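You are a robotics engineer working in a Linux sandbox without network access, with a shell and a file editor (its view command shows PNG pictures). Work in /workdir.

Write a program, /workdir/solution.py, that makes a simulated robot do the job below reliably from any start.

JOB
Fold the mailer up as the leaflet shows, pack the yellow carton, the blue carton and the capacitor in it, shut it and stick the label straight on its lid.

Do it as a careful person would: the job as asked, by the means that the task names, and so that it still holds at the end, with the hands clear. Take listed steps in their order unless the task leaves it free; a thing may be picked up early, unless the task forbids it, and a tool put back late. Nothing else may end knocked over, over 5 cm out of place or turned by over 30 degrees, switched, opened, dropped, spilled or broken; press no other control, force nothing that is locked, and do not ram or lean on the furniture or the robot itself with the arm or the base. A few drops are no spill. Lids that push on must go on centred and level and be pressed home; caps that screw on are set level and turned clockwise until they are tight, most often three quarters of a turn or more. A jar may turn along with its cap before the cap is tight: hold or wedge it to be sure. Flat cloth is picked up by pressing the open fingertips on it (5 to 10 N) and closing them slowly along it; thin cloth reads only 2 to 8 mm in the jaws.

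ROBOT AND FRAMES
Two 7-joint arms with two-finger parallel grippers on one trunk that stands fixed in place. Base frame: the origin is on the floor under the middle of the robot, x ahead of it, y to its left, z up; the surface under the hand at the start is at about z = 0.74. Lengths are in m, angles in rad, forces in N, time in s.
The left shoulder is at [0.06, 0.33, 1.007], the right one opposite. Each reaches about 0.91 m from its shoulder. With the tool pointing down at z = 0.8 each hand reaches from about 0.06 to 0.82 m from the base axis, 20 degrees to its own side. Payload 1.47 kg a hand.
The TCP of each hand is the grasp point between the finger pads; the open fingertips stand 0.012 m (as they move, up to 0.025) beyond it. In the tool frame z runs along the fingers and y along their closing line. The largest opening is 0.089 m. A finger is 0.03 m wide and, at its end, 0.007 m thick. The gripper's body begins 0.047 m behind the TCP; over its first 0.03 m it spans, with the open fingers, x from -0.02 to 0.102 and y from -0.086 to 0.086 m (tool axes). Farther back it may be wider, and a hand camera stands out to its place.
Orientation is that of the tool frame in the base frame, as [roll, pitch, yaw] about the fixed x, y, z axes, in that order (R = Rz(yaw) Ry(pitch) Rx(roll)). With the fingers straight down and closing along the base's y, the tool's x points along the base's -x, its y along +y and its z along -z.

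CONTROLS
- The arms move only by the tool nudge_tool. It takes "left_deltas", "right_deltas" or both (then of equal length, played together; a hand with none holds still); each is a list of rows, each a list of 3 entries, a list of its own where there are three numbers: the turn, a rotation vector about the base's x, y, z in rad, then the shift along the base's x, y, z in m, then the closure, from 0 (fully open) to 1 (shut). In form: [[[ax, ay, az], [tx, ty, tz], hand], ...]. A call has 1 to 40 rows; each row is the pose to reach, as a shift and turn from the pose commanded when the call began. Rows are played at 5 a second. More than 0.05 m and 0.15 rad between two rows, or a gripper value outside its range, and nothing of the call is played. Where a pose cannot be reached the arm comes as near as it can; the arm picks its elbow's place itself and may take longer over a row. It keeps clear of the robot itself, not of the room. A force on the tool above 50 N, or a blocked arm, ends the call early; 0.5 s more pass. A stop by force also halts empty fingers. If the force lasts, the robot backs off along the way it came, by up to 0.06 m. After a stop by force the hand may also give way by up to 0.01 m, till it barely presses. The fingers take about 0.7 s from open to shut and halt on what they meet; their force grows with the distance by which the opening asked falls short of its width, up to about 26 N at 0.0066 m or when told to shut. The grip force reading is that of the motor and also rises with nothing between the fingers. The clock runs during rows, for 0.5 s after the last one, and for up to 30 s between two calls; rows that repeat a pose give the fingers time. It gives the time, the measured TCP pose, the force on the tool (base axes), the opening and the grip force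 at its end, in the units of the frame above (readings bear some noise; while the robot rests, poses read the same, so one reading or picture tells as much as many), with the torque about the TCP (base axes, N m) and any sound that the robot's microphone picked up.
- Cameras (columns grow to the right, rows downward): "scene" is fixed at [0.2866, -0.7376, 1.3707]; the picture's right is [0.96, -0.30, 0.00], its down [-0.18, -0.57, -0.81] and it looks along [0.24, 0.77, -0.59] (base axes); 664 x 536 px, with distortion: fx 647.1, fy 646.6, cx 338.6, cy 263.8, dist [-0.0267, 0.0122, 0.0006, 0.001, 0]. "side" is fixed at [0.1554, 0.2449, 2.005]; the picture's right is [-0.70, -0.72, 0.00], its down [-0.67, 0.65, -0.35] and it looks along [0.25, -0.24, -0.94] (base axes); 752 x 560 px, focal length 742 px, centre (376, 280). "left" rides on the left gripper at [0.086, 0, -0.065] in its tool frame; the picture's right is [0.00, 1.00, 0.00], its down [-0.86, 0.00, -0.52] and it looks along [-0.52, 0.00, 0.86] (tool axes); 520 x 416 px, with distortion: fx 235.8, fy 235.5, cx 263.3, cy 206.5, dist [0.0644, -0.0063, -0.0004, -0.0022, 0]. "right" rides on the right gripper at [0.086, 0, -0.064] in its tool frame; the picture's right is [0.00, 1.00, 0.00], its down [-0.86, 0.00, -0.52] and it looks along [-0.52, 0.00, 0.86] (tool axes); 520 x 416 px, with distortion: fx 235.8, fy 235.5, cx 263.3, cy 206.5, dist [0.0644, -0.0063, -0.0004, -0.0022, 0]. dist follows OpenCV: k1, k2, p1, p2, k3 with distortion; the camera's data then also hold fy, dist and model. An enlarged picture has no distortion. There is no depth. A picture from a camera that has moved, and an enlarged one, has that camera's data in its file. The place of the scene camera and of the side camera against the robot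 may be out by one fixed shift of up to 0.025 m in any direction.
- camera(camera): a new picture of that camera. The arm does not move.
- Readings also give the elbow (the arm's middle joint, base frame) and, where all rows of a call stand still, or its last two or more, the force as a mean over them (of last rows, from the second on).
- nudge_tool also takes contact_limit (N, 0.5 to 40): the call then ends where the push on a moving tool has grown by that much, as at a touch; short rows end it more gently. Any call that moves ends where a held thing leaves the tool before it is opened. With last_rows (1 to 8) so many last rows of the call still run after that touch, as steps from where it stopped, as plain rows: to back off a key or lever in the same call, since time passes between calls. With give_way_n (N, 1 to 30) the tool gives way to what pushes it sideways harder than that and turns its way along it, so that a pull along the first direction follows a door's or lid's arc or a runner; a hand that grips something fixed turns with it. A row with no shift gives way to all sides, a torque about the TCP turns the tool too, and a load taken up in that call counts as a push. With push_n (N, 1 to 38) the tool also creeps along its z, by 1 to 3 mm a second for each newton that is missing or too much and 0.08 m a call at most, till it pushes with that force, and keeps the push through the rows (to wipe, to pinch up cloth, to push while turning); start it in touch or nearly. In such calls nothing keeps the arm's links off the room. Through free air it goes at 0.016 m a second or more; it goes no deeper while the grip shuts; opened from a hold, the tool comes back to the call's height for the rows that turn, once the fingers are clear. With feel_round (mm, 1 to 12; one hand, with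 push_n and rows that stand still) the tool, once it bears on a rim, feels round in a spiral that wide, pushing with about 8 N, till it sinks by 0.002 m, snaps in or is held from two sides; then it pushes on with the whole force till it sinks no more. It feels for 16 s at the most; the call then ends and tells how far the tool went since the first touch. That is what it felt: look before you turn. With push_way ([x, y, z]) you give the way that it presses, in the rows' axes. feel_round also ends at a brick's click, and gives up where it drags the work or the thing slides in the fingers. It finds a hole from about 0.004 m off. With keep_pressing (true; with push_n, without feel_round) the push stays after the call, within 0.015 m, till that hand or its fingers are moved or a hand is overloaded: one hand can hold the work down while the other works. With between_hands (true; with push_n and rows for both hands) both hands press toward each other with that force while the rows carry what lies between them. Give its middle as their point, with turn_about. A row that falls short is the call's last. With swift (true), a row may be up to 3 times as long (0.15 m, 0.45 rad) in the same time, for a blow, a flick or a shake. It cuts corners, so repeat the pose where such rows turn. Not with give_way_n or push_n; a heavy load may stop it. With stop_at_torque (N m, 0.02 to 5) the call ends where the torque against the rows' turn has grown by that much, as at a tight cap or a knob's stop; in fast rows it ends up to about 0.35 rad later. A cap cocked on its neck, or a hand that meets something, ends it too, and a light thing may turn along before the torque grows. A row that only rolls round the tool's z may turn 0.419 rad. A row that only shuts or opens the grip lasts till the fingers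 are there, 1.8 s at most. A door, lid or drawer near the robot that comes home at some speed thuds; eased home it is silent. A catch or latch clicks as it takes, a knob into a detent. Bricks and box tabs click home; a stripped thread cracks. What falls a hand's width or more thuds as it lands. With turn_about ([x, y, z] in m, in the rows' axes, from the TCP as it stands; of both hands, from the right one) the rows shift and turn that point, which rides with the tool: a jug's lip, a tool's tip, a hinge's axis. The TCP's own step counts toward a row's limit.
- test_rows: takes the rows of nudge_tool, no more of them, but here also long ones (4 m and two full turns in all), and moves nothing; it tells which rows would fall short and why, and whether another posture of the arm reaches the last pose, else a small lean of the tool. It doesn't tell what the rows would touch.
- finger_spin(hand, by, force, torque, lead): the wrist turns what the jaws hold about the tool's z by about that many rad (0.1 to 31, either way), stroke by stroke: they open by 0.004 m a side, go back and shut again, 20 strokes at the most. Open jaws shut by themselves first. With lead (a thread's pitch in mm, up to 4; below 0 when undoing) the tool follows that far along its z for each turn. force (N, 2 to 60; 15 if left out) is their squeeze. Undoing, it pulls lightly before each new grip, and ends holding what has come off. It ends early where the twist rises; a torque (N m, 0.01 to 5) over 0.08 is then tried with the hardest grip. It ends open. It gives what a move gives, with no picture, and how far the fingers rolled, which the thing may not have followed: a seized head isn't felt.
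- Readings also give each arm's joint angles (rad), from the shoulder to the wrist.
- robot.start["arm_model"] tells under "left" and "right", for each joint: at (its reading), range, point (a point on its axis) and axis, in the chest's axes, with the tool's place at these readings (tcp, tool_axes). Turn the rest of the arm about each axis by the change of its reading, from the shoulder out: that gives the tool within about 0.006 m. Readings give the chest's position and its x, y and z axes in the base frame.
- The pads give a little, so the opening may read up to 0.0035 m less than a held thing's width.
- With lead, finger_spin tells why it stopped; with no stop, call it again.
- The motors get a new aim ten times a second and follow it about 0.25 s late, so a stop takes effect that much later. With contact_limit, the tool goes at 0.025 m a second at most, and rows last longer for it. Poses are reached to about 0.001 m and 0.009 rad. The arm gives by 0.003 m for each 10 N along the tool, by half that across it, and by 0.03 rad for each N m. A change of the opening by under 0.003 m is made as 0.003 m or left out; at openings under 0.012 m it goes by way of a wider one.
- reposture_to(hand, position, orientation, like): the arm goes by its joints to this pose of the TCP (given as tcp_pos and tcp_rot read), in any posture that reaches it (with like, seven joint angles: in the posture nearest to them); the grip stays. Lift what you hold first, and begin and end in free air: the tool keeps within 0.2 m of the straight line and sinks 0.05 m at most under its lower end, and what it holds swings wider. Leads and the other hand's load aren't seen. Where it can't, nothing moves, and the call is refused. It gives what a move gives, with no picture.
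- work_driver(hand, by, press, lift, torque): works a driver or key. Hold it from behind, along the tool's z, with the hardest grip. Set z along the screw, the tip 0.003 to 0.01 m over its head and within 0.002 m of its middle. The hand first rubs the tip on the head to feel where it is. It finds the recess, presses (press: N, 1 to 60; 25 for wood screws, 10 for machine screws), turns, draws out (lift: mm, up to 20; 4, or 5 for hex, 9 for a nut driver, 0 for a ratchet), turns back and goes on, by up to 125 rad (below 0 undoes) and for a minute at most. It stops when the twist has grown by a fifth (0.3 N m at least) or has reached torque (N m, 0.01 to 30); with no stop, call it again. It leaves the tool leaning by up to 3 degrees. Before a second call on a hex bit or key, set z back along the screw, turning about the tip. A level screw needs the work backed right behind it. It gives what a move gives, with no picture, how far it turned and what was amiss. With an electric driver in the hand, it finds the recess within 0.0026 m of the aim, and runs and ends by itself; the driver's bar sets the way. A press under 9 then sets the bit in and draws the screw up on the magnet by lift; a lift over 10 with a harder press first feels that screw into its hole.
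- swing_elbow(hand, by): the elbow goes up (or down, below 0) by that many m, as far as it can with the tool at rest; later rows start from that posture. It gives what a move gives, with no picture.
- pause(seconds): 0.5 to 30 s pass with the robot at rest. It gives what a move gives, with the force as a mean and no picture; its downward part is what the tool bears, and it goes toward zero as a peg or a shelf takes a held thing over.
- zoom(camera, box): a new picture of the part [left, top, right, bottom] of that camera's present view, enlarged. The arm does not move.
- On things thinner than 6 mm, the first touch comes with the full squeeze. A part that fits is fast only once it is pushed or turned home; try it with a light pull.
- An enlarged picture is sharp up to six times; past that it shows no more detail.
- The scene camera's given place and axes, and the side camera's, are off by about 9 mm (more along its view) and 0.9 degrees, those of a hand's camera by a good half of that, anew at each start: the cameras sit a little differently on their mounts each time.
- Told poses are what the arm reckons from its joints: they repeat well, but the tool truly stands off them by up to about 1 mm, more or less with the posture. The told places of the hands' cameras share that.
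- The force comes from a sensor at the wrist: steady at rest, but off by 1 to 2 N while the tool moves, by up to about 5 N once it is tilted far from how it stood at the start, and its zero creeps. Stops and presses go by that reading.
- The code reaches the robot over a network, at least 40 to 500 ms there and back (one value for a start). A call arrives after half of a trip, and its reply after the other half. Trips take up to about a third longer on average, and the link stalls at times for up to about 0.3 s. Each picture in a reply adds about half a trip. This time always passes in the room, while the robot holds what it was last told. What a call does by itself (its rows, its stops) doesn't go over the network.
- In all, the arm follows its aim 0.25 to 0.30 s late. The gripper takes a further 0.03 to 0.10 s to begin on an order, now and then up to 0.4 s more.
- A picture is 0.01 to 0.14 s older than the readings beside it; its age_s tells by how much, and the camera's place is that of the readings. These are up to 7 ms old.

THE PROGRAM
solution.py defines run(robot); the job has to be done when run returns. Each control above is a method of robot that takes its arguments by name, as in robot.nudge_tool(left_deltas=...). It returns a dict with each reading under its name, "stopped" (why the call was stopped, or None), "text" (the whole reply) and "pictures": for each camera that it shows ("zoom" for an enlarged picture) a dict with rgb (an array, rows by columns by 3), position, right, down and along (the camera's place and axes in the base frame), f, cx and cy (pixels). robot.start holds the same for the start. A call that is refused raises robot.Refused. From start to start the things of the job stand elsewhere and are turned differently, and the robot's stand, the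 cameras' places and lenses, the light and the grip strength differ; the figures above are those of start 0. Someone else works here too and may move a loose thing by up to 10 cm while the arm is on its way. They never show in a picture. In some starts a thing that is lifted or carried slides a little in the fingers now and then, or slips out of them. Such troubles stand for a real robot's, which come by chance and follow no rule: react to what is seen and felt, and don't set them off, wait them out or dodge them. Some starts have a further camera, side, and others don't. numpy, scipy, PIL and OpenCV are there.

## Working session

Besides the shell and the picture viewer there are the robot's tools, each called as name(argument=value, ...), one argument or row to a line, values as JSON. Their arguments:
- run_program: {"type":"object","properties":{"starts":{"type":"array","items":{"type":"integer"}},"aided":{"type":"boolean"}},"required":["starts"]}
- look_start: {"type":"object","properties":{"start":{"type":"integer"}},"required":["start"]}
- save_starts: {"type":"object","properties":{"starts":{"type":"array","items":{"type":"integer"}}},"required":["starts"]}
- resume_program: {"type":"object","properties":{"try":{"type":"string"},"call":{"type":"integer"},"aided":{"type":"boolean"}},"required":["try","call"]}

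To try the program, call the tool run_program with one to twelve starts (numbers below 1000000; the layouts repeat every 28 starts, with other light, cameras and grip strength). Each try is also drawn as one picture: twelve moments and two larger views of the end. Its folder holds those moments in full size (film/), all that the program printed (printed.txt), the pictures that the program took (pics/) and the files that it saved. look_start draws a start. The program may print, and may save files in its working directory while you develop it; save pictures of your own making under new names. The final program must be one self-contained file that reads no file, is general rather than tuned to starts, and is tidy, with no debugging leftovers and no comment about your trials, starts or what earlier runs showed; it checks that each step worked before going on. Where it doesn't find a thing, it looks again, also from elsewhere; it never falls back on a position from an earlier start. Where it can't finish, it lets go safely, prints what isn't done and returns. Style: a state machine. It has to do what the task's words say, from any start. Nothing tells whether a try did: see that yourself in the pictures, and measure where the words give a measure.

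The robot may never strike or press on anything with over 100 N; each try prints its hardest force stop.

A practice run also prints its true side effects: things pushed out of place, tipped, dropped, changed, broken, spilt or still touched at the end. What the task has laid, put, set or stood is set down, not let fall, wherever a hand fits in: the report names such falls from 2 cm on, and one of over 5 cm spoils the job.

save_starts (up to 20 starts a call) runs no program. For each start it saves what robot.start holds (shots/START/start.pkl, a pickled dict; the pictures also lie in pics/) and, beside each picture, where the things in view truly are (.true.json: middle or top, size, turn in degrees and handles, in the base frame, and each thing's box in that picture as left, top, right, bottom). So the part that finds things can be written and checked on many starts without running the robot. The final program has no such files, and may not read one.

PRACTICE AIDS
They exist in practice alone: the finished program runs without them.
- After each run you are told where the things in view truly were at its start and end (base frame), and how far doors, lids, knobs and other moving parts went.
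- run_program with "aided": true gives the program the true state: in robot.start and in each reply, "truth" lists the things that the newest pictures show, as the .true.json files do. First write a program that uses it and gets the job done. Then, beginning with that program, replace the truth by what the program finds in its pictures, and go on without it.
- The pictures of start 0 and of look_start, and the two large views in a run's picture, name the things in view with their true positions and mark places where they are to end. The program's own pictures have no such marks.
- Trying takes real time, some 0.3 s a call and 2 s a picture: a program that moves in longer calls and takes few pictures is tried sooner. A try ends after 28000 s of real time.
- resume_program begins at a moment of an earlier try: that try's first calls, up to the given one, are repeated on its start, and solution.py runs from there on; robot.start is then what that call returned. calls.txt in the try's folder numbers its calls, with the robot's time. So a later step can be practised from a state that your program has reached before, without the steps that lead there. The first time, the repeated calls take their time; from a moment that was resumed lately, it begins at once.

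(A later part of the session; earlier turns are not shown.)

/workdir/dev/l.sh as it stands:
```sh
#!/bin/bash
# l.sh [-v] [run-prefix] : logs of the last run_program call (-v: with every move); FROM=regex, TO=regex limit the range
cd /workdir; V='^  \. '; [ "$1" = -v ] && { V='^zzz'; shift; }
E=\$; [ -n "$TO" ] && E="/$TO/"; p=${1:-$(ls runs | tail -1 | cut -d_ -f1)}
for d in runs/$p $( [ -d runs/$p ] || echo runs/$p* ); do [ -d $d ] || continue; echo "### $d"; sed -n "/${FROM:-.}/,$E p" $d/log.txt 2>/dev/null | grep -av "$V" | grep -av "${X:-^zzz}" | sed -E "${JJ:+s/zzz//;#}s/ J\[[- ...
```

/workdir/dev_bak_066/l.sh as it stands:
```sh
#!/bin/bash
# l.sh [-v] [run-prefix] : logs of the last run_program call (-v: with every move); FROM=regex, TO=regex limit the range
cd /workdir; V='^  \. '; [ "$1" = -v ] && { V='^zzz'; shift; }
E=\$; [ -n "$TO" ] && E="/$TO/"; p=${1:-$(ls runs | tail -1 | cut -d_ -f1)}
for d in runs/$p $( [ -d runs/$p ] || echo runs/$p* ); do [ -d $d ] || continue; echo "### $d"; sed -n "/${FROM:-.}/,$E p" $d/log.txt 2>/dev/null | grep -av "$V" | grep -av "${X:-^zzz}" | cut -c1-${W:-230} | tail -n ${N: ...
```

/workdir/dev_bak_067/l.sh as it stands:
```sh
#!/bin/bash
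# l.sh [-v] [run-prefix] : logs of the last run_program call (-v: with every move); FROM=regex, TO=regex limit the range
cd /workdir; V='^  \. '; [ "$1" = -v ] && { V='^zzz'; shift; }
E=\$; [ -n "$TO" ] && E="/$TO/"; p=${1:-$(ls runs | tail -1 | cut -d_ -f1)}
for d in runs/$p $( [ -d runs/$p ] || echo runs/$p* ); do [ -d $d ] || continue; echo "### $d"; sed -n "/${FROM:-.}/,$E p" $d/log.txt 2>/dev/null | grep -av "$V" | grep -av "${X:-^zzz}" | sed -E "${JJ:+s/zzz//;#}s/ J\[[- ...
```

run_program(
  starts=[1,2,9,12,13,21,4,7],
  aided=true,
)

```text
start 1: the program ran to its end; ended at 864 s after 333 calls; force stops 0; side effects: none; picture: runs/070_start1/film.png
truly, at the start (base frame, m): mailer middle [0.518, 0.069, 0.741], turned -98.0 degrees; yellow carton middle [0.786, 0.303, 0.749], turned 27.0 degrees; mailer inside top [0.522, 0.068, 0.743], turned -98.0 degrees; blue carton middle [0.709, 0.259, 0.748], turned 84.0 degrees; capacitor middle [0.509, 0.395, 0.749], turned 121.0 degrees; label middle [0.694, -0.235, 0.816], turned -69.0 degrees; mailer right front ear middle [0.425, -0.025, 0.741], turned to -0.0 degrees (shut 90.0, open 0.0); mailer right outer wall middle [0.503, -0.046, 0.741], turned to -0.0 degrees (shut 90.0, open 0.0); mailer right wall top middle [0.498, -0.078, 0.741], turned to -0.0 degrees (shut 90.0, open 0.0); mailer front wall middle [0.438, 0.079, 0.741], turned to -0.0 degrees (shut 90.0, open 0.0); mailer right inner wall middle [0.494, -0.11, 0.741], turned to -0.0 degrees (shut 90.0, open 0.0); mailer left front ear middle [0.454, 0.183, 0.741], turned to -0.0 degrees (shut 90.0, open 0.0); mailer left wall top middle [0.538, 0.216, 0.741], turned to -0.0 degrees (shut 90.0, open 0.0); mailer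 left inner wall middle [0.543, 0.247, 0.741], turned to -0.0 degrees (shut 90.0, open 0.0); mailer left outer wall middle [0.534, 0.183, 0.741], turned to -0.0 degrees (shut 90.0, open 0.0); mailer right back ear middle [0.583, -0.046, 0.741], turned to 0.0 degrees (shut 90.0, open 0.0)
truly, at the end (base frame, m): mailer middle [0.51, 0.006, 0.741], turned -91.0 degrees; yellow carton middle [0.507, 0.053, 0.752], turned -2.0 degrees; mailer inside top [0.514, 0.006, 0.743], turned -91.0 degrees; blue carton middle [0.505, -0.04, 0.751], turned -1.0 degrees; capacitor middle [0.506, 0.008, 0.752], turned -2.0 degrees; label middle [0.509, -0.013, 0.8], turned -91.0 degrees; mailer right wall top middle [0.508, -0.077, 0.8], turned to 90.6 degrees (shut 90.0, open 0.0); mailer right front ear middle [0.479, -0.076, 0.77], turned to 89.4 degrees (shut 90.0, open 0.0); mailer right outer wall middle [0.508, -0.08, 0.771], turned to 89.5 degrees (shut 90.0, open 0.0); mailer right lid wing middle [0.509, -0.068, 0.777], turned to 92.4 degrees (shut 90.0, open 0.0); mailer right inner wall middle [0.508, -0.073, 0.772], turned to 88.7 degrees (shut 90.0, open 0.0); mailer right back ear middle [0.536, -0.077, 0.769], turned to 89.4 degrees (shut 90.0, open 0.0); mailer left wall top middle [0.512, 0.088, 0.8], turned to 92.7 degrees (shut 90.0, open 0.0); mailer lid middle [0.51, 0.006, 0.798], turned to 91.5 degrees (shut 90.0, open 0.0); mailer front wall middle [0.458, 0.007, 0.771], turned to 89.3 degrees (shut 90.0, open 0.0); mailer tuck flap middle [0.461, 0.007, 0.77], turned to 88.1 degrees (shut 90.0, open 0.0)
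truly, parts that move: mailer right front ear turns from 90 (shut) to 0 (open) degrees: -0 at the start, -6.4 to 149.4 on the way, 89.4 at the end; mailer right outer wall turns from 90 (shut) to 0 (open) degrees: -0 at the start, -0 to 90.4 on the way, 89.5 at the end; mailer right wall top turns from 90 (shut) to 0 (open) degrees: -0 at the start, -0.9 to 98.5 on the way, 90.6 at the end; mailer front wall turns from 90 (shut) to 0 (open) degrees: -0 at the start, -0 to 139.3 on the way, 89.3 at the end; mailer right inner wall turns from 90 (shut) to 0 (open) degrees: -0 at the start, -0 to 109.1 on the way, 88.7 at the end; mailer left front ear turns from 90 (shut) to 0 (open) degrees: -0 at the start, -6.4 to 152.8 on the way, 89.4 at the end; mailer left wall top turns from 90 (shut) to 0 (open) degrees: -0 at the start, -0.2 to 98.5 on the way, 92.7 at the end; mailer left inner wall turns from 90 (shut) to 0 (open) degrees: -0 at the start, -0 to 108.8 on the way, 86.6 at the end
stick: right hand out of reach, approached as far as the arm can: row 7 (row 7: joint 6, 7 at its end (1 is at
stick: right hand out of reach, approached as far as the arm can: row 1 (row 1: joint 6, 7 at its end (1 is at
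stick: right hand out of reach, approached as far as the arm can: row 1 (row 1: joint 6, 7 at its end (1 is at

start 2: the program ran to its end; ended at 942 s after 365 calls; force stops 0; side effects: none; picture: runs/070_start2/film.png
truly, at the start (base frame, m): mailer middle [0.584, 0.092, 0.741], turned -121.0 degrees; yellow carton middle [0.698, 0.347, 0.749], turned 140.0 degrees; mailer inside top [0.588, 0.09, 0.743], turned -121.0 degrees; blue carton middle [0.511, 0.433, 0.748], turned 23.0 degrees; capacitor middle [0.46, 0.242, 0.749], turned -125.0 degrees; label middle [0.618, -0.23, 0.816], turned -117.0 degrees; mailer right inner wall middle [0.491, -0.062, 0.741], turned to -0.0 degrees (shut 90.0, open 0.0); mailer right wall top middle [0.508, -0.035, 0.741], turned to -0.0 degrees (shut 90.0, open 0.0); mailer right outer wall middle [0.525, -0.007, 0.741], turned to -0.0 degrees (shut 90.0, open 0.0); mailer right front ear middle [0.462, 0.043, 0.741], turned to -0.0 degrees (shut 90.0, open 0.0); mailer right back ear middle [0.598, -0.039, 0.741], turned to 0.0 degrees (shut 90.0, open 0.0); mailer front wall middle [0.515, 0.134, 0.741], turned to 0.0 degrees (shut 90.0, open 0.0); mailer right lid wing middle [0.672, -0.073, 0.741], turned to 0.0 degrees (shut 90.0, open 0.0); mailer back wall middle [0.654, 0.05, 0.741], turned to -0.0 degrees (shut 90.0, open 0.0); label feeder middle [0.661, -0.252, 0.777], turned -117.0 degrees; mailer left front ear middle [0.57, 0.223, 0.741], turned to -0.0 degrees (shut 90.0, open 0.0)
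truly, at the end (base frame, m): mailer middle [0.489, 0.07, 0.741], turned -91.0 degrees; yellow carton middle [0.488, 0.116, 0.752], turned -1.0 degrees; mailer inside top [0.493, 0.07, 0.743], turned -91.0 degrees; blue carton middle [0.485, 0.023, 0.751], turned 179.0 degrees; capacitor middle [0.488, 0.071, 0.752], turned -1.0 degrees; label middle [0.487, 0.049, 0.8], turned -92.0 degrees; mailer right wall top middle [0.488, -0.013, 0.801], turned to 88.5 degrees (shut 90.0, open 0.0); mailer left wall top middle [0.49, 0.152, 0.8], turned to 91.7 degrees (shut 90.0, open 0.0); mailer right front ear middle [0.459, -0.013, 0.77], turned to 89.4 degrees (shut 90.0, open 0.0); mailer left front ear middle [0.461, 0.153, 0.77], turned to 89.4 degrees (shut 90.0, open 0.0); mailer right outer wall middle [0.488, -0.016, 0.771], turned to 89.5 degrees (shut 90.0, open 0.0); mailer right lid wing middle [0.489, -0.003, 0.777], turned to 94.1 degrees (shut 90.0, open 0.0); mailer right inner wall middle [0.488, -0.009, 0.772], turned to 90.8 degrees (shut 90.0, open 0.0); mailer left outer wall middle [0.49, 0.156, 0.771], turned to 89.5 degrees (shut 90.0, open 0.0); mailer left lid wing middle [0.491, 0.142, 0.777], turned to 95.6 degrees (shut 90.0, open 0.0); mailer left inner wall middle [0.49, 0.149, 0.772], turned to 87.6 degrees (shut 90.0, open 0.0)
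truly, parts that move: mailer right inner wall turns from 90 (shut) to 0 (open) degrees: -0 at the start, -0 to 109.3 on the way, 90.8 at the end; mailer right wall top turns from 90 (shut) to 0 (open) degrees: -0 at the start, -0.9 to 98.8 on the way, 88.5 at the end; mailer right outer wall turns from 90 (shut) to 0 (open) degrees: -0 at the start, -0 to 90.4 on the way, 89.5 at the end; mailer right front ear turns from 90 (shut) to 0 (open) degrees: -0 at the start, -6.7 to 149.9 on the way, 89.4 at the end; mailer right back ear turns from 90 (shut) to 0 (open) degrees: 0 at the start, -23.4 to 140.5 on the way, 89.5 at the end; mailer front wall turns from 90 (shut) to 0 (open) degrees: 0 at the start, 0 to 139.6 on the way, 89.3 at the end; mailer right lid wing turns from 90 (shut) to 0 (open) degrees: 0 at the start, 0 to 160.7 on the way, 94.1 at the end; mailer back wall turns from 90 (shut) to 0 (open) degrees: -0 at the start, -0 to 146.4 on the way, 91.2 at the end
blue: stopped in row 5 (left hand): the held thing left the tool; the commanded pose is now the measured one
The mailer is folded, packed, shut and labelled.

start 9: the program ran to its end; ended at 330 s after 150 calls; force stops 1, the hardest at 50 N; side effects: none; picture: runs/070_start9/film.png
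truly, at the start (base frame, m): mailer middle [0.7, -0.052, 0.741], turned 112.0 degrees; yellow carton middle [0.7, 0.235, 0.749], turned -172.0 degrees; mailer inside top [0.696, -0.053, 0.743], turned 112.0 degrees; blue carton middle [0.57, 0.194, 0.748], turned -151.0 degrees; capacitor middle [0.757, 0.304, 0.749], turned -167.0 degrees; label middle [0.605, -0.385, 0.816], turned -58.0 degrees; mailer tuck flap middle [0.48, -0.139, 0.741], turned to -0.0 degrees (shut 90.0, open 0.0); mailer lid middle [0.551, -0.111, 0.741], turned to -0.0 degrees (shut 90.0, open 0.0); mailer left lid wing middle [0.586, -0.2, 0.741], turned to 0.0 degrees (shut 90.0, open 0.0); mailer right lid wing middle [0.515, -0.022, 0.741], turned to 0.0 degrees (shut 90.0, open 0.0); mailer back wall middle [0.624, -0.082, 0.741], turned to -0.0 degrees (shut 90.0, open 0.0); mailer left back ear middle [0.665, -0.179, 0.741], turned to 0.0 degrees (shut 90.0, open 0.0); mailer right back ear middle [0.587, 0.016, 0.741], turned to 0.0 degrees (shut 90.0, open 0.0); label feeder middle [0.647, -0.359, 0.777], turned -58.0 degrees; mailer left outer wall middle [0.742, -0.159, 0.741], turned to -0.0 degrees (shut 90.0, open 0.0); mailer right outer wall middle [0.657, 0.055, 0.741], turned to -0.0 degrees (shut 90.0, open 0.0)
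truly, at the end (base frame, m): mailer middle [0.576, 0.07, 0.742], turned -86.0 degrees; yellow carton middle [0.662, 0.325, 0.749], turned -171.0 degrees; mailer inside top [0.58, 0.07, 0.743], turned -86.0 degrees; blue carton middle [0.63, 0.381, 0.748], turned -151.0 degrees; capacitor middle [0.757, 0.304, 0.749], turned -167.0 degrees; label middle [0.605, -0.385, 0.816], turned -58.0 degrees; mailer right wall top middle [0.587, -0.078, 0.742], turned to -0.2 degrees (shut 90.0, open 0.0); mailer right inner wall middle [0.589, -0.11, 0.742], turned to 0.2 degrees (shut 90.0, open 0.0); mailer right outer wall middle [0.584, -0.046, 0.742], turned to 0.0 degrees (shut 90.0, open 0.0); mailer right front ear middle [0.504, -0.041, 0.742], turned to 0.1 degrees (shut 90.0, open 0.0); mailer right back ear middle [0.663, -0.029, 0.742], turned to 0.1 degrees (shut 90.0, open 0.0); mailer front wall middle [0.495, 0.064, 0.742], turned to 0.1 degrees (shut 90.0, open 0.0); mailer back wall middle [0.656, 0.076, 0.742], turned to 0.0 degrees (shut 90.0, open 0.0); mailer right lid wing middle [0.743, -0.014, 0.742], turned to 0.3 degrees (shut 90.0, open 0.0); mailer left inner wall middle [0.562, 0.249, 0.742], turned to 0.0 degrees (shut 90.0, open 0.0); mailer left wall top middle [0.564, 0.217, 0.742], turned to -0.1 degrees (shut 90.0, open 0.0)
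truly, parts that move: mailer tuck flap turns from 90 (shut) to 0 (open) degrees: -0 at the start, -0 to 0.3 on the way, 0.3 at the end; mailer lid turns from 90 (shut) to 0 (open) degrees: -0 at the start, -0 to -0 on the way, 0 at the end; mailer left lid wing turns from 90 (shut) to 0 (open) degrees: 0 at the start, 0 to 0.1 on the way, 0.1 at the end; mailer right lid wing turns from 90 (shut) to 0 (open) degrees: 0 at the start, 0 to 0.3 on the way, 0.3 at the end; mailer back wall turns from 90 (shut) to 0 (open) degrees: -0 at the start, -0 to -0 on the way, 0 at the end; mailer left back ear turns from 90 (shut) to 0 (open) degrees: 0 at the start, 0 to 0.2 on the way, 0.2 at the end; mailer right back ear turns from 90 (shut) to 0 (open) degrees: 0 at the start, 0 to 0.2 on the way, 0.1 at the end; mailer left outer wall turns from 90 (shut) to 0 (open) degrees: -0 at the start, -0 to 0.1 on the way, 0.1 at the end
crease: right hand out of reach, approached as far as the arm can: row 1 (row 1: joint 7 at its end (1 is at t
crease: right hand out of reach, approached as far as the arm can: row 1 (row 1: joint 7 at its end (1 is at t
crease: right hand out of reach, approached as far as the arm can: row 13 (row 13: joint 7 at its end (1 is at

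start 12: the program ran to its end; ended at 1095 s after 444 calls; force stops 0; side effects: none; picture: runs/070_start12/film.png
truly, at the start (base frame, m): mailer middle [0.529, 0.02, 0.741], turned -135.0 degrees; yellow carton middle [0.654, 0.363, 0.749], turned 77.0 degrees; mailer inside top [0.532, 0.017, 0.743], turned -135.0 degrees; blue carton middle [0.495, 0.373, 0.748], turned 137.0 degrees; capacitor middle [0.399, 0.206, 0.749], turned 136.0 degrees; label middle [0.384, -0.256, 0.816], turned -81.0 degrees; label feeder middle [0.432, -0.249, 0.777], turned -81.0 degrees; mailer right wall top middle [0.424, -0.085, 0.741], turned to -0.0 degrees (shut 90.0, open 0.0); mailer right inner wall middle [0.402, -0.108, 0.741], turned to -0.0 degrees (shut 90.0, open 0.0); mailer right outer wall middle [0.448, -0.062, 0.741], turned to -0.0 degrees (shut 90.0, open 0.0); mailer right back ear middle [0.511, -0.111, 0.741], turned to 0.0 degrees (shut 90.0, open 0.0); mailer right front ear middle [0.399, 0.001, 0.741], turned to -0.0 degrees (shut 90.0, open 0.0); mailer right lid wing middle [0.575, -0.162, 0.741], turned to 0.0 degrees (shut 90.0, open 0.0); mailer back wall middle [0.587, -0.037, 0.741], turned to -0.0 degrees (shut 90.0, open 0.0); mailer front wall middle [0.472, 0.077, 0.741], turned to 0.0 degrees (shut 90.0, open 0.0); mailer lid middle [0.643, -0.093, 0.741], turned to -0.0 degrees (shut 90.0, open 0.0)
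truly, at the end (base frame, m): mailer middle [0.536, 0.16, 0.741], turned -79.0 degrees; yellow carton middle [0.52, 0.204, 0.752], turned -167.0 degrees; mailer inside top [0.54, 0.161, 0.743], turned -79.0 degrees; blue carton middle [0.539, 0.11, 0.751], turned -79.0 degrees; capacitor middle [0.53, 0.159, 0.752], turned 11.0 degrees; label middle [0.539, 0.14, 0.8], turned -79.0 degrees; mailer left wall top middle [0.52, 0.241, 0.8], turned to 92.8 degrees (shut 90.0, open 0.0); mailer right wall top middle [0.552, 0.079, 0.801], turned to 89.6 degrees (shut 90.0, open 0.0); mailer left front ear middle [0.491, 0.235, 0.77], turned to 89.4 degrees (shut 90.0, open 0.0); label feeder middle [0.432, -0.249, 0.777], turned -81.0 degrees; mailer left outer wall middle [0.519, 0.245, 0.771], turned to 89.5 degrees (shut 90.0, open 0.0); mailer right front ear middle [0.523, 0.073, 0.77], turned to 89.4 degrees (shut 90.0, open 0.0); mailer left lid wing middle [0.523, 0.231, 0.777], turned to 96.4 degrees (shut 90.0, open 0.0); mailer left inner wall middle [0.521, 0.238, 0.771], turned to 86.5 degrees (shut 90.0, open 0.0); mailer right outer wall middle [0.553, 0.076, 0.771], turned to 89.5 degrees (shut 90.0, open 0.0); mailer right lid wing middle [0.552, 0.088, 0.777], turned to 91.7 degrees (shut 90.0, open 0.0)
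truly, parts that move: mailer right wall top turns from 90 (shut) to 0 (open) degrees: -0 at the start, -0.9 to 98.3 on the way, 89.6 at the end; mailer right inner wall turns from 90 (shut) to 0 (open) degrees: -0 at the start, -0 to 109.3 on the way, 89.7 at the end; mailer right outer wall turns from 90 (shut) to 0 (open) degrees: -0 at the start, -0 to 90.4 on the way, 89.5 at the end; mailer right back ear turns from 90 (shut) to 0 (open) degrees: 0 at the start, -24.1 to 139.2 on the way, 89.5 at the end; mailer right front ear turns from 90 (shut) to 0 (open) degrees: -0 at the start, -6.6 to 147.8 on the way, 89.4 at the end; mailer right lid wing turns from 90 (shut) to 0 (open) degrees: 0 at the start, 0 to 157.2 on the way, 91.7 at the end; mailer back wall turns from 90 (shut) to 0 (open) degrees: -0 at the start, -0 to 146.6 on the way, 91.2 at the end; mailer front wall turns from 90 (shut) to 0 (open) degrees: 0 at the start, -0.3 to 139.3 on the way, 89.3 at the end
align: the yellow carton is not between the fingers
left side: the side has not stayed up
The mailer is folded, packed, shut and labelled.

start 13: the program ran to its end; ended at 194 s after 80 calls; force stops 0; side effects: sp box back is still touched; picture: runs/070_start13/film.png
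truly, at the start (base frame, m): mailer middle [0.497, 0.145, 0.741], turned -76.0 degrees; yellow carton middle [0.607, 0.401, 0.749], turned 176.0 degrees; mailer inside top [0.501, 0.146, 0.743], turned -76.0 degrees; blue carton middle [0.417, 0.441, 0.748], turned -98.0 degrees; capacitor middle [0.38, 0.275, 0.749], turned -134.0 degrees; label middle [0.577, -0.13, 0.816], turned -114.0 degrees; mailer left inner wall middle [0.453, 0.32, 0.741], turned to -0.0 degrees (shut 90.0, open 0.0); mailer left wall top middle [0.46, 0.289, 0.741], turned to -0.0 degrees (shut 90.0, open 0.0); mailer left outer wall middle [0.469, 0.257, 0.741], turned to -0.0 degrees (shut 90.0, open 0.0); mailer right front ear middle [0.446, 0.024, 0.741], turned to -0.0 degrees (shut 90.0, open 0.0); mailer left back ear middle [0.548, 0.267, 0.741], turned to 0.0 degrees (shut 90.0, open 0.0); mailer left front ear middle [0.394, 0.227, 0.741], turned to -0.0 degrees (shut 90.0, open 0.0); mailer right wall top middle [0.534, 0.002, 0.741], turned to -0.0 degrees (shut 90.0, open 0.0); folded blue t-shirt middle [0.57, 0.733, 0.769], turned -89.0 degrees; mailer right inner wall middle [0.542, -0.029, 0.741], turned to -0.0 degrees (shut 90.0, open 0.0); mailer right outer wall middle [0.526, 0.034, 0.741], turned to -0.0 degrees (shut 90.0, open 0.0)
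truly, at the end (base frame, m): mailer middle [0.419, 0.072, 0.754], turned -90.0 degrees; yellow carton middle [0.607, 0.401, 0.749], turned 176.0 degrees; mailer inside top [0.423, 0.072, 0.754], turned -90.0 degrees; blue carton middle [0.417, 0.441, 0.748], turned -98.0 degrees; capacitor middle [0.5, 0.415, 0.749], turned -134.0 degrees; label middle [0.577, -0.13, 0.816], turned -114.0 degrees; mailer back wall middle [0.499, 0.072, 0.741], turned to 13.9 degrees (shut 90.0, open 0.0); mailer right back ear middle [0.497, -0.033, 0.742], turned to 0.2 degrees (shut 90.0, open 0.0); mailer lid middle [0.578, 0.072, 0.742], turned to 0.2 degrees (shut 90.0, open 0.0); mailer front wall middle [0.341, 0.073, 0.774], turned to 1.2 degrees (shut 90.0, open 0.0); mailer right lid wing middle [0.578, -0.024, 0.742], turned to 0.3 degrees (shut 90.0, open 0.0); mailer right outer wall middle [0.419, -0.043, 0.755], turned to 2.0 degrees (shut 90.0, open 0.0); mailer left front ear middle [0.342, 0.177, 0.774], turned to 0.1 degrees (shut 90.0, open 0.0); mailer left back ear middle [0.497, 0.177, 0.742], turned to 0.1 degrees (shut 90.0, open 0.0); mailer right wall top middle [0.419, -0.076, 0.756], turned to -0.1 degrees (shut 90.0, open 0.0); mailer left lid wing middle [0.578, 0.168, 0.742], turned to 0.1 degrees (shut 90.0, open 0.0)
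truly, parts that move: mailer left inner wall turns from 90 (shut) to 0 (open) degrees: -0 at the start, -0 to 0.2 on the way, 0.1 at the end; mailer left wall top turns from 90 (shut) to 0 (open) degrees: -0 at the start, -0.2 to -0 on the way, -0.2 at the end; mailer left outer wall turns from 90 (shut) to 0 (open) degrees: -0 at the start, -0 to 2.6 on the way, 1.1 at the end; mailer right front ear turns from 90 (shut) to 0 (open) degrees: -0 at the start, -0.1 to 0.1 on the way, 0.1 at the end; mailer left back ear turns from 90 (shut) to 0 (open) degrees: 0 at the start, 0 to 0.1 on the way, 0.1 at the end; mailer left front ear turns from 90 (shut) to 0 (open) degrees: -0 at the start, -0 to 0.1 on the way, 0.1 at the end; mailer right wall top turns from 90 (shut) to 0 (open) degrees: -0 at the start, -0.2 to -0 on the way, -0.1 at the end; mailer right inner wall turns from 90 (shut) to 0 (open) degrees: -0 at the start, -0 to 0.2 on the way, 0.1 at the end
crease: left hand out of reach, approached as far as the arm can: row 3 (row 3: the arm would meet the robot's
crease: left hand out of reach, approached as far as the arm can: row 12 (row 12: the arm would meet the robot
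crease: left hand out of reach, approached as far as the arm can: row 12 (row 12: the arm would meet the robot

start 21: the program ran to its end; ended at 876 s after 363 calls; force stops 0; side effects: sp box flap is still touched; picture: runs/070_start21/film.png
truly, at the start (base frame, m): mailer middle [0.327, -0.028, 0.741], turned -97.0 degrees; yellow carton middle [0.532, 0.162, 0.749], turned 111.0 degrees; mailer inside top [0.331, -0.028, 0.743], turned -97.0 degrees; blue carton middle [0.348, 0.287, 0.748], turned 112.0 degrees; capacitor middle [0.461, 0.201, 0.749], turned 40.0 degrees; label middle [0.395, -0.363, 0.816], turned -118.0 degrees; mailer right lid wing middle [0.476, -0.141, 0.741], turned to 0.0 degrees (shut 90.0, open 0.0); mailer right back ear middle [0.395, -0.141, 0.741], turned to 0.0 degrees (shut 90.0, open 0.0); mailer lid middle [0.487, -0.046, 0.741], turned to -0.0 degrees (shut 90.0, open 0.0); mailer back wall middle [0.408, -0.037, 0.741], turned to -0.0 degrees (shut 90.0, open 0.0); mailer right outer wall middle [0.314, -0.142, 0.741], turned to -0.0 degrees (shut 90.0, open 0.0); mailer right wall top middle [0.311, -0.175, 0.741], turned to -0.0 degrees (shut 90.0, open 0.0); mailer right inner wall middle [0.307, -0.207, 0.741], turned to -0.0 degrees (shut 90.0, open 0.0); mailer tuck flap middle [0.562, -0.054, 0.741], turned to -0.0 degrees (shut 90.0, open 0.0); mailer left inner wall middle [0.348, 0.151, 0.741], turned to -0.0 degrees (shut 90.0, open 0.0); mailer left lid wing middle [0.498, 0.049, 0.741], turned to 0.0 degrees (shut 90.0, open 0.0)
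truly, at the end (base frame, m): mailer middle [0.355, 0.059, 0.741], turned -87.0 degrees; yellow carton middle [0.351, 0.103, 0.752], turned 5.0 degrees; mailer inside top [0.359, 0.059, 0.743], turned -87.0 degrees; blue carton middle [0.358, 0.011, 0.751], turned -85.0 degrees; capacitor middle [0.355, 0.058, 0.752], turned -175.0 degrees; label middle [0.395, -0.363, 0.816], turned -118.0 degrees; mailer tuck flap middle [0.386, 0.061, 0.919], turned to 41.8 degrees (shut 90.0, open 0.0); mailer lid middle [0.406, 0.062, 0.85], turned to 2.0 degrees (shut 90.0, open 0.0); mailer left lid wing middle [0.38, 0.133, 0.85], turned to 95.5 degrees (shut 90.0, open 0.0); mailer right lid wing middle [0.388, -0.012, 0.85], turned to 95.2 degrees (shut 90.0, open 0.0); mailer left wall top middle [0.351, 0.142, 0.8], turned to 92.5 degrees (shut 90.0, open 0.0); mailer back wall middle [0.407, 0.062, 0.771], turned to 89.8 degrees (shut 90.0, open 0.0); mailer left inner wall middle [0.351, 0.138, 0.772], turned to 86.8 degrees (shut 90.0, open 0.0); mailer left back ear middle [0.38, 0.143, 0.77], turned to 89.4 degrees (shut 90.0, open 0.0); mailer left outer wall middle [0.351, 0.145, 0.771], turned to 89.5 degrees (shut 90.0, open 0.0); mailer right wall top middle [0.36, -0.024, 0.8], turned to 93.1 degrees (shut 90.0, open 0.0)
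truly, parts that move: mailer right lid wing turns from 90 (shut) to 0 (open) degrees: 0 at the start, -0.3 to 162.4 on the way, 95.2 at the end; mailer right back ear turns from 90 (shut) to 0 (open) degrees: 0 at the start, -27.8 to 142 on the way, 89.4 at the end; mailer lid turns from 90 (shut) to 0 (open) degrees: -0 at the start, -4.3 to 2 on the way, 2 at the end; mailer back wall turns from 90 (shut) to 0 (open) degrees: -0 at the start, -0 to 148.3 on the way, 89.8 at the end; mailer right outer wall turns from 90 (shut) to 0 (open) degrees: -0 at the start, -0 to 90.4 on the way, 89.5 at the end; mailer right wall top turns from 90 (shut) to 0 (open) degrees: -0 at the start, -0.9 to 99.3 on the way, 93.1 at the end; mailer right inner wall turns from 90 (shut) to 0 (open) degrees: -0 at the start, -0 to 108.9 on the way, 86.2 at the end; mailer tuck flap turns from 90 (shut) to 0 (open) degrees: -0 at the start, -0 to 67 on the way, 41.8 at the end
tuck: left hand out of reach, approached as far as the arm can: row 1 (row 1: the arm would meet the robot's b
tuck: left hand out of reach, approached as far as the arm can: row 1 (row 1: the arm would meet the robot's b
tuck: left hand out of reach, approached as far as the arm can: row 1 (row 1: the arm would meet the robot's b

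start 4: the program ran to its end; ended at 591 s after 238 calls; force stops 0; side effects: none; picture: runs/070_start4/film.png
truly, at the start (base frame, m): mailer middle [0.482, -0.072, 0.741], turned -84.0 degrees; yellow carton middle [0.628, 0.151, 0.749], turned -52.0 degrees; mailer inside top [0.486, -0.072, 0.743], turned -84.0 degrees; blue carton middle [0.532, 0.151, 0.748], turned -159.0 degrees; capacitor middle [0.59, 0.232, 0.749], turned 19.0 degrees; label middle [0.542, -0.372, 0.816], turned -115.0 degrees; mailer right back ear middle [0.571, -0.169, 0.741], turned to 0.0 degrees (shut 90.0, open 0.0); mailer right wall top middle [0.497, -0.22, 0.741], turned to -0.0 degrees (shut 90.0, open 0.0); mailer right outer wall middle [0.493, -0.187, 0.741], turned to -0.0 degrees (shut 90.0, open 0.0); mailer right inner wall middle [0.5, -0.252, 0.741], turned to -0.0 degrees (shut 90.0, open 0.0); mailer right lid wing middle [0.651, -0.152, 0.741], turned to 0.0 degrees (shut 90.0, open 0.0); mailer back wall middle [0.562, -0.064, 0.741], turned to -0.0 degrees (shut 90.0, open 0.0); label feeder middle [0.586, -0.392, 0.777], turned -115.0 degrees; mailer right front ear middle [0.413, -0.185, 0.741], turned to -0.0 degrees (shut 90.0, open 0.0); mailer lid middle [0.641, -0.056, 0.741], turned to -0.0 degrees (shut 90.0, open 0.0); mailer left inner wall middle [0.463, 0.107, 0.741], turned to -0.0 degrees (shut 90.0, open 0.0)
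truly, at the end (base frame, m): mailer middle [0.468, -0.041, 0.741], turned -95.0 degrees; yellow carton middle [0.472, 0.007, 0.752], turned 177.0 degrees; mailer inside top [0.472, -0.042, 0.743], turned -95.0 degrees; blue carton middle [0.494, 0.246, 0.748], turned 178.0 degrees; capacitor middle [0.59, 0.232, 0.749], turned 19.0 degrees; label middle [0.542, -0.372, 0.816], turned -115.0 degrees; mailer left outer wall middle [0.475, 0.044, 0.771], turned to 89.5 degrees (shut 90.0, open 0.0); mailer left front ear middle [0.446, 0.044, 0.77], turned to 89.4 degrees (shut 90.0, open 0.0); mailer left wall top middle [0.475, 0.041, 0.801], turned to 89.8 degrees (shut 90.0, open 0.0); mailer left inner wall middle [0.475, 0.037, 0.772], turned to 89.5 degrees (shut 90.0, open 0.0); mailer left back ear middle [0.504, 0.039, 0.77], turned to 89.4 degrees (shut 90.0, open 0.0); mailer left lid wing middle [0.528, 0.05, 0.851], turned to -0.6 degrees (shut 90.0, open 0.0); mailer front wall middle [0.416, -0.037, 0.771], turned to 89.2 degrees (shut 90.0, open 0.0); mailer right lid wing middle [0.512, -0.141, 0.851], turned to 1.0 degrees (shut 90.0, open 0.0); mailer back wall middle [0.519, -0.046, 0.771], turned to 90.0 degrees (shut 90.0, open 0.0); mailer right wall top middle [0.461, -0.124, 0.8], turned to 94.8 degrees (shut 90.0, open 0.0)
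truly, parts that move: mailer right back ear turns from 90 (shut) to 0 (open) degrees: 0 at the start, -25.2 to 142.2 on the way, 89.4 at the end; mailer right wall top turns from 90 (shut) to 0 (open) degrees: -0 at the start, -1 to 98.6 on the way, 94.8 at the end; mailer right outer wall turns from 90 (shut) to 0 (open) degrees: -0 at the start, -0 to 90.4 on the way, 89.5 at the end; mailer right inner wall turns from 90 (shut) to 0 (open) degrees: -0 at the start, -0 to 109.6 on the way, 84.5 at the end; mailer right lid wing turns from 90 (shut) to 0 (open) degrees: 0 at the start, 0 to 1.5 on the way, 1 at the end; mailer back wall turns from 90 (shut) to 0 (open) degrees: -0 at the start, -0 to 147.1 on the way, 90 at the end; mailer right front ear turns from 90 (shut) to 0 (open) degrees: -0 at the start, -5.3 to 151.3 on the way, 89.4 at the end; mailer lid turns from 90 (shut) to 0 (open) degrees: -0 at the start, -1.2 to 1.5 on the way, -1.1 at the end
blue: stopped in row 40 (left hand): the held thing left the tool; the commanded pose is now the measured one
blue: stopped in row 17 (left hand): the held thing left the tool; the commanded pose is now the measured one
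blue: the blue carton is not between the fingers

start 7: the program ran to its end; ended at 1059 s after 411 calls; force stops 0; side effects: none; picture: runs/070_start7/film.png
truly, at the start (base frame, m): mailer middle [0.556, -0.079, 0.741], turned -113.0 degrees; yellow carton middle [0.79, 0.2, 0.749], turned 49.0 degrees; mailer inside top [0.56, -0.081, 0.743], turned -113.0 degrees; blue carton middle [0.489, 0.117, 0.748], turned 50.0 degrees; capacitor middle [0.611, 0.181, 0.749], turned -175.0 degrees; label middle [0.502, -0.361, 0.816], turned -112.0 degrees; label feeder middle [0.547, -0.379, 0.777], turned -112.0 degrees; mailer right back ear middle [0.588, -0.207, 0.741], turned to 0.0 degrees (shut 90.0, open 0.0); mailer right wall top middle [0.498, -0.216, 0.741], turned to -0.0 degrees (shut 90.0, open 0.0); mailer right inner wall middle [0.486, -0.245, 0.741], turned to -0.0 degrees (shut 90.0, open 0.0); mailer right outer wall middle [0.511, -0.185, 0.741], turned to -0.0 degrees (shut 90.0, open 0.0); mailer right lid wing middle [0.667, -0.23, 0.741], turned to 0.0 degrees (shut 90.0, open 0.0); mailer back wall middle [0.631, -0.111, 0.741], turned to -0.0 degrees (shut 90.0, open 0.0); mailer right front ear middle [0.442, -0.144, 0.741], turned to -0.0 degrees (shut 90.0, open 0.0); mailer lid middle [0.704, -0.142, 0.741], turned to -0.0 degrees (shut 90.0, open 0.0); mailer tuck flap middle [0.774, -0.171, 0.741], turned to -0.0 degrees (shut 90.0, open 0.0)
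truly, at the end (base frame, m): mailer middle [0.522, 0.061, 0.741], turned -84.0 degrees; yellow carton middle [0.516, 0.107, 0.752], turned 6.0 degrees; mailer inside top [0.526, 0.061, 0.743], turned -84.0 degrees; blue carton middle [0.524, 0.016, 0.751], turned -84.0 degrees; capacitor middle [0.52, 0.063, 0.752], turned 7.0 degrees; label middle [0.524, 0.042, 0.8], turned -84.0 degrees; mailer left wall top middle [0.514, 0.143, 0.8], turned to 92.4 degrees (shut 90.0, open 0.0); mailer right wall top middle [0.531, -0.021, 0.801], turned to 89.3 degrees (shut 90.0, open 0.0); mailer left front ear middle [0.484, 0.14, 0.77], turned to 89.4 degrees (shut 90.0, open 0.0); mailer right front ear middle [0.502, -0.024, 0.77], turned to 89.4 degrees (shut 90.0, open 0.0); mailer left outer wall middle [0.513, 0.146, 0.771], turned to 89.5 degrees (shut 90.0, open 0.0); mailer right outer wall middle [0.532, -0.025, 0.771], turned to 89.5 degrees (shut 90.0, open 0.0); mailer left lid wing middle [0.516, 0.133, 0.777], turned to 95.0 degrees (shut 90.0, open 0.0); mailer right lid wing middle [0.531, -0.012, 0.777], turned to 93.0 degrees (shut 90.0, open 0.0); mailer left inner wall middle [0.514, 0.139, 0.772], turned to 86.9 degrees (shut 90.0, open 0.0); mailer right inner wall middle [0.531, -0.018, 0.772], turned to 90.0 degrees (shut 90.0, open 0.0)
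truly, parts that move: mailer right back ear turns from 90 (shut) to 0 (open) degrees: 0 at the start, -23.7 to 140.9 on the way, 89.5 at the end; mailer right wall top turns from 90 (shut) to 0 (open) degrees: -0 at the start, -0.9 to 99.4 on the way, 89.3 at the end; mailer right inner wall turns from 90 (shut) to 0 (open) degrees: -0 at the start, -0 to 108.6 on the way, 90 at the end; mailer right outer wall turns from 90 (shut) to 0 (open) degrees: -0 at the start, -0 to 90.4 on the way, 89.5 at the end; mailer right lid wing turns from 90 (shut) to 0 (open) degrees: 0 at the start, 0 to 158.9 on the way, 93 at the end; mailer back wall turns from 90 (shut) to 0 (open) degrees: -0 at the start, -0.2 to 146.5 on the way, 91.2 at the end; mailer right front ear turns from 90 (shut) to 0 (open) degrees: -0 at the start, -5.6 to 152.1 on the way, 89.4 at the end; mailer lid turns from 90 (shut) to 0 (open) degrees: -0 at the start, -5.8 to 91.5 on the way, 91.5 at the end
align: the capacitor is not between the fingers
The mailer is folded, packed, shut and labelled.
```

```bash
cd /workdir; JJ=1 FROM='== peel' W=330 dev/l.sh -v 070_start1 | head -60
```

```text
### runs/070_start1
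== peel call 300 t792 real1246 J [73,-20,-45,129,-5,46,120] [42,-15,-17,129,10,47,109]
  . 301 t796 view_from l [-222.6,-86.8,259.8] [-0.4,-0.2,0.8] g0.0 J[63,-26,-40,126,-17,75,121] r [211.7,137.5,182.4] [-0.4,-0.4,0.7] g88.7 J[41,16,-28,111,-8,38,73] | 
  item 302 labe sup 1.00 err [1.5,-0.4,-0.3]
  . 303 t800 plan_peeling r [237.6,-77,259.6] [-0.1,-0.2,0.7] g29.5 J[42,-20,-23,126,-8,73,74] | 
  . repo 304 r 0 [42,-20,-23,126,-8,73,74] [19,-19,-4,127,-1,72,-94] 4.2s
  reach 305 14 every row is in reach
  . 306 t808 peel_label r [266.8,119.9,100.4] [-0.8,-0.3,1.7] g29.5 J[-50,49,48,145,-16,-55,-127] | LAB [236.7,189.4,76] yaw22 tilt 0 
  . 307 t810 peel_label r [246.9,167.4,79.1] [-0.4,-0.5,1.6] g29.5 J[-43,56,46,134,-13,-53,-129] | LAB [236.7,189.4,76] yaw22 tilt 0 
  . 308 t814 peel_label r [246.4,169,77.2] [-0.1,-0.4,2.1] g0.3 J[-42,56,46,134,-12,-53,-130] | LAB [237.7,185.4,81] yaw22 tilt 49 
  . 309 t818 peel_label r [246.6,169.1,135.6] [-0.5,-0.2,1.4] g0.3 J[-47,46,52,138,-8,-48,-126] | LAB [237.7,185.4,123] yaw22 tilt 47 
  . 310 t819 peel_label r [246.4,169.4,185] [-0.5,-0.4,1.4] g0.3 J[-51,37,57,139,-7,-42,-120] | LAB [237.7,185.4,172] yaw22 tilt 47 
== stick call 310 t819 real1270 J [63,-26,-40,126,-17,75,121] [-51,37,57,139,-7,-42,-120]
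  . 311 t823 stick_label r [20,-22.5,146] [-0.1,-0.7,1.1] g0.3 J[26,44,44,127,65,-86,-119] | LAB [18,-3.6,133] yaw0 tilt 47 
  . 312 t827 stick_label r [20.4,-22.1,70.5] [-0.4,-0.6,1] g0.3 J[42,50,25,125,63,-81,-106] | LAB [18.9,-0.6,63] yaw0 tilt 12 
  . 313 t830 view_from l [59.9,-12.5,198.2] [-0.4,-0.5,0.7] g0.0 J[67,41,-32,65,5,91,127] | 
  laid 314 sup 0.99 [-1.6,0.8,0.5,14.3] true [-1.1,0.4,0.3]
  . 315 t836 pin l [19.8,20.4,63.9] [-0.3,-0.3,1.1] g0.0 J[66,36,-35,98,25,54,109] | 
  . 316 t838 bear l [18.8,19.4,61.5] [-1.5,-1.4,7.7] g0.0 J[66,36,-35,99,25,53,109] | 
  . 317 t839 stick_label l [18.9,19.5,61.5] [-1.5,-1.4,8] g0.0 J[66,36,-35,99,25,53,109] r [20.4,-22,75.3] [-0.3,-0.8,1] g9.9 J[42,49,25,126,63,-81,-106] | LAB [18.9,-0.6,63] yaw0 tilt 11 
  . 318 t842 stick_label l [18.9,19.6,61.5] [-1.7,-1.3,8] g0.0 J[66,36,-35,99,25,53,109] r [20.2,-50,75.7] [-0.3,-0.5,1] g9.9 J[47,48,23,129,67,-81,-103] | LAB [18.9,-0.6,60] yaw0 tilt 3 
  . 319 t845 stick_label l [18.9,19.6,61.5] [-1.4,-1.2,8.1] g0.0 J[66,36,-35,99,25,53,109] r [19.6,-90.6,171.6] [-0.1,-0.7,0.8] g9.9 J[50,29,28,134,81,-77,-113] | LAB [18.9,-0.6,60] yaw0 tilt 3 
  * 320 t849 rest l [19,19.7,61.5] [-1.3,-1.3,8.1] g0.0 J[66,36,-35,99,25,53,109] r [173,-81.8,233.2] [-0.3,-0.2,0.6] g1.9 J[-34,62,114,122,106,-95,-175] | right hand : row 7 (row 7: joint 6, 7 at its end (1 is at the shoulder); short by 0.019 m and 0.087 rad)
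!! stick: right hand out of reach, approached as far as the arm can: row 7 (row 7: joint 6, 7 at its end (1 is at the shoulder); short by 0.019 m and 0.087 rad)
  . 321 t850 ease l [20,20.1,61.7] [-0.7,-0.7,1.9] g0.0 J[66,36,-35,99,25,53,109] | 
  . 322 t851 back_out l [19.3,20,106.7] [-0.4,-0.3,0.9] g0.0 J[67,32,-37,97,22,59,111] | 
  . 323 t853 rise l [19.9,19.9,240.1] [-0.3,-0.2,0.8] g0.0 J[66,25,-39,83,16,77,115] | 
  . 324 t855 rest l [-222.4,-86.8,259.1] [-0.3,-0.3,0.8] g0.0 J[65,-26,-41,126,-18,75,120] | 
  * 325 t857 rest r [174,-82.8,233.1] [-0.3,-0,0.6] g0.0 J[-35,62,114,122,106,-95,-175] | right hand : row 1 (row 1: joint 6, 7 at its end (1 is at the shoulder); short by 0.023 m and 0.105 rad)
  * 326 t858 rest r [174.1,-82.8,233] [-0.4,-0,0.6] g0.0 J[-34,62,114,122,106,-95,-175] | right hand : row 1 (row 1: joint 6, 7 at its end (1 is at the shoulder); short by 0.023 m and 0.105 rad)
  * 327 t859 rest r [175.7,-83,233.1] [-0.5,-0,0.7] g0.0 J[-35,62,114,122,107,-95,-175] | right hand : row 1 (row 1: joint 6, 7 at its end (1 is at the shoulder); short by 0.023 m and 0.105 rad)
== stick call 327 t859 real1336 J [65,-26,-41,126,-18,75,120] [-35,62,114,122,107,-95,-175]
  * 328 t860 view_from l [-222.3,-87.1,260.3] [-0.5,-0.3,0.8] g0.0 J[65,-26,-41,126,-18,75,120] r [176.4,-84.3,233.2] [-0.4,-0.1,0.7] g0.0 J[-35,62,114,122,107,-95,-175] | right hand : row 1 (row 1: joint 6, 7 at its end (1 is at the shoulder); short by 0.023 m and 0.105 rad)
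!! stick: right hand out of reach, approached as far as the arm can: row 1 (row 1: joint 6, 7 at its end (1 is at the shoulder); short by 0.023 m and 0.105 rad)
  . 329 t861 rest l [-222.2,-87.1,260.4] [-0.4,-0.2,0.8] g0.0 J[65,-26,-41,126,-18,75,120] | 
  * 330 t862 rest r [178,-84.4,233.2] [-0.1,-0.1,0.7] g0.0 J[-35,62,114,122,107,-95,-175] | right hand : row 1 (row 1: joint 6, 7 at its end (1 is at the shoulder); short by 0.023 m and 0.105 rad)
  * 331 t862 rest r [178.1,-85.5,233] [-0.3,-0.2,0.7] g0.0 J[-35,62,114,122,108,-95,-175] | right hand : row 1 (row 1: joint 6, 7 at its end (1 is at the shoulder); short by 0.022 m and 0.105 rad)
  * 332 t863 rest r [179.4,-86.3,233.3] [-0.2,-0.2,0.4] g0.0 J[-35,62,114,122,108,-95,-175] | right hand : row 1 (row 1: joint 6, 7 at its end (1 is at the shoulder); short by 0.022 m and 0.105 rad)
== stick call 332 t863 real1339 J [65,-26,-41,126,-18,75,120] [-35,62,114,122,108,-95,-175]
  * 333 t864 view_from l [-222.2,-87.1,260.4] [-0.3,-0.1,0.8] g0.0 J[65,-26,-41,126,-18,75,120] r [180.7,-86.8,233.1] [-0.2,-0.2,0.5] g0.0 J[-36,62,114,122,108,-95,-175] | right hand : row 1 (row 1: joint 6, 7 at its end (1 is at the shoulder); short by 0.022 m and 0.105 rad)
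!! stick: right hand out of reach, approached as far as the arm can: row 1 (row 1: joint 6, 7 at its end (1 is at the shoulder); short by 0.022 m and 0.105 rad)
== end call 333 t864 real1340
17:12:08
```

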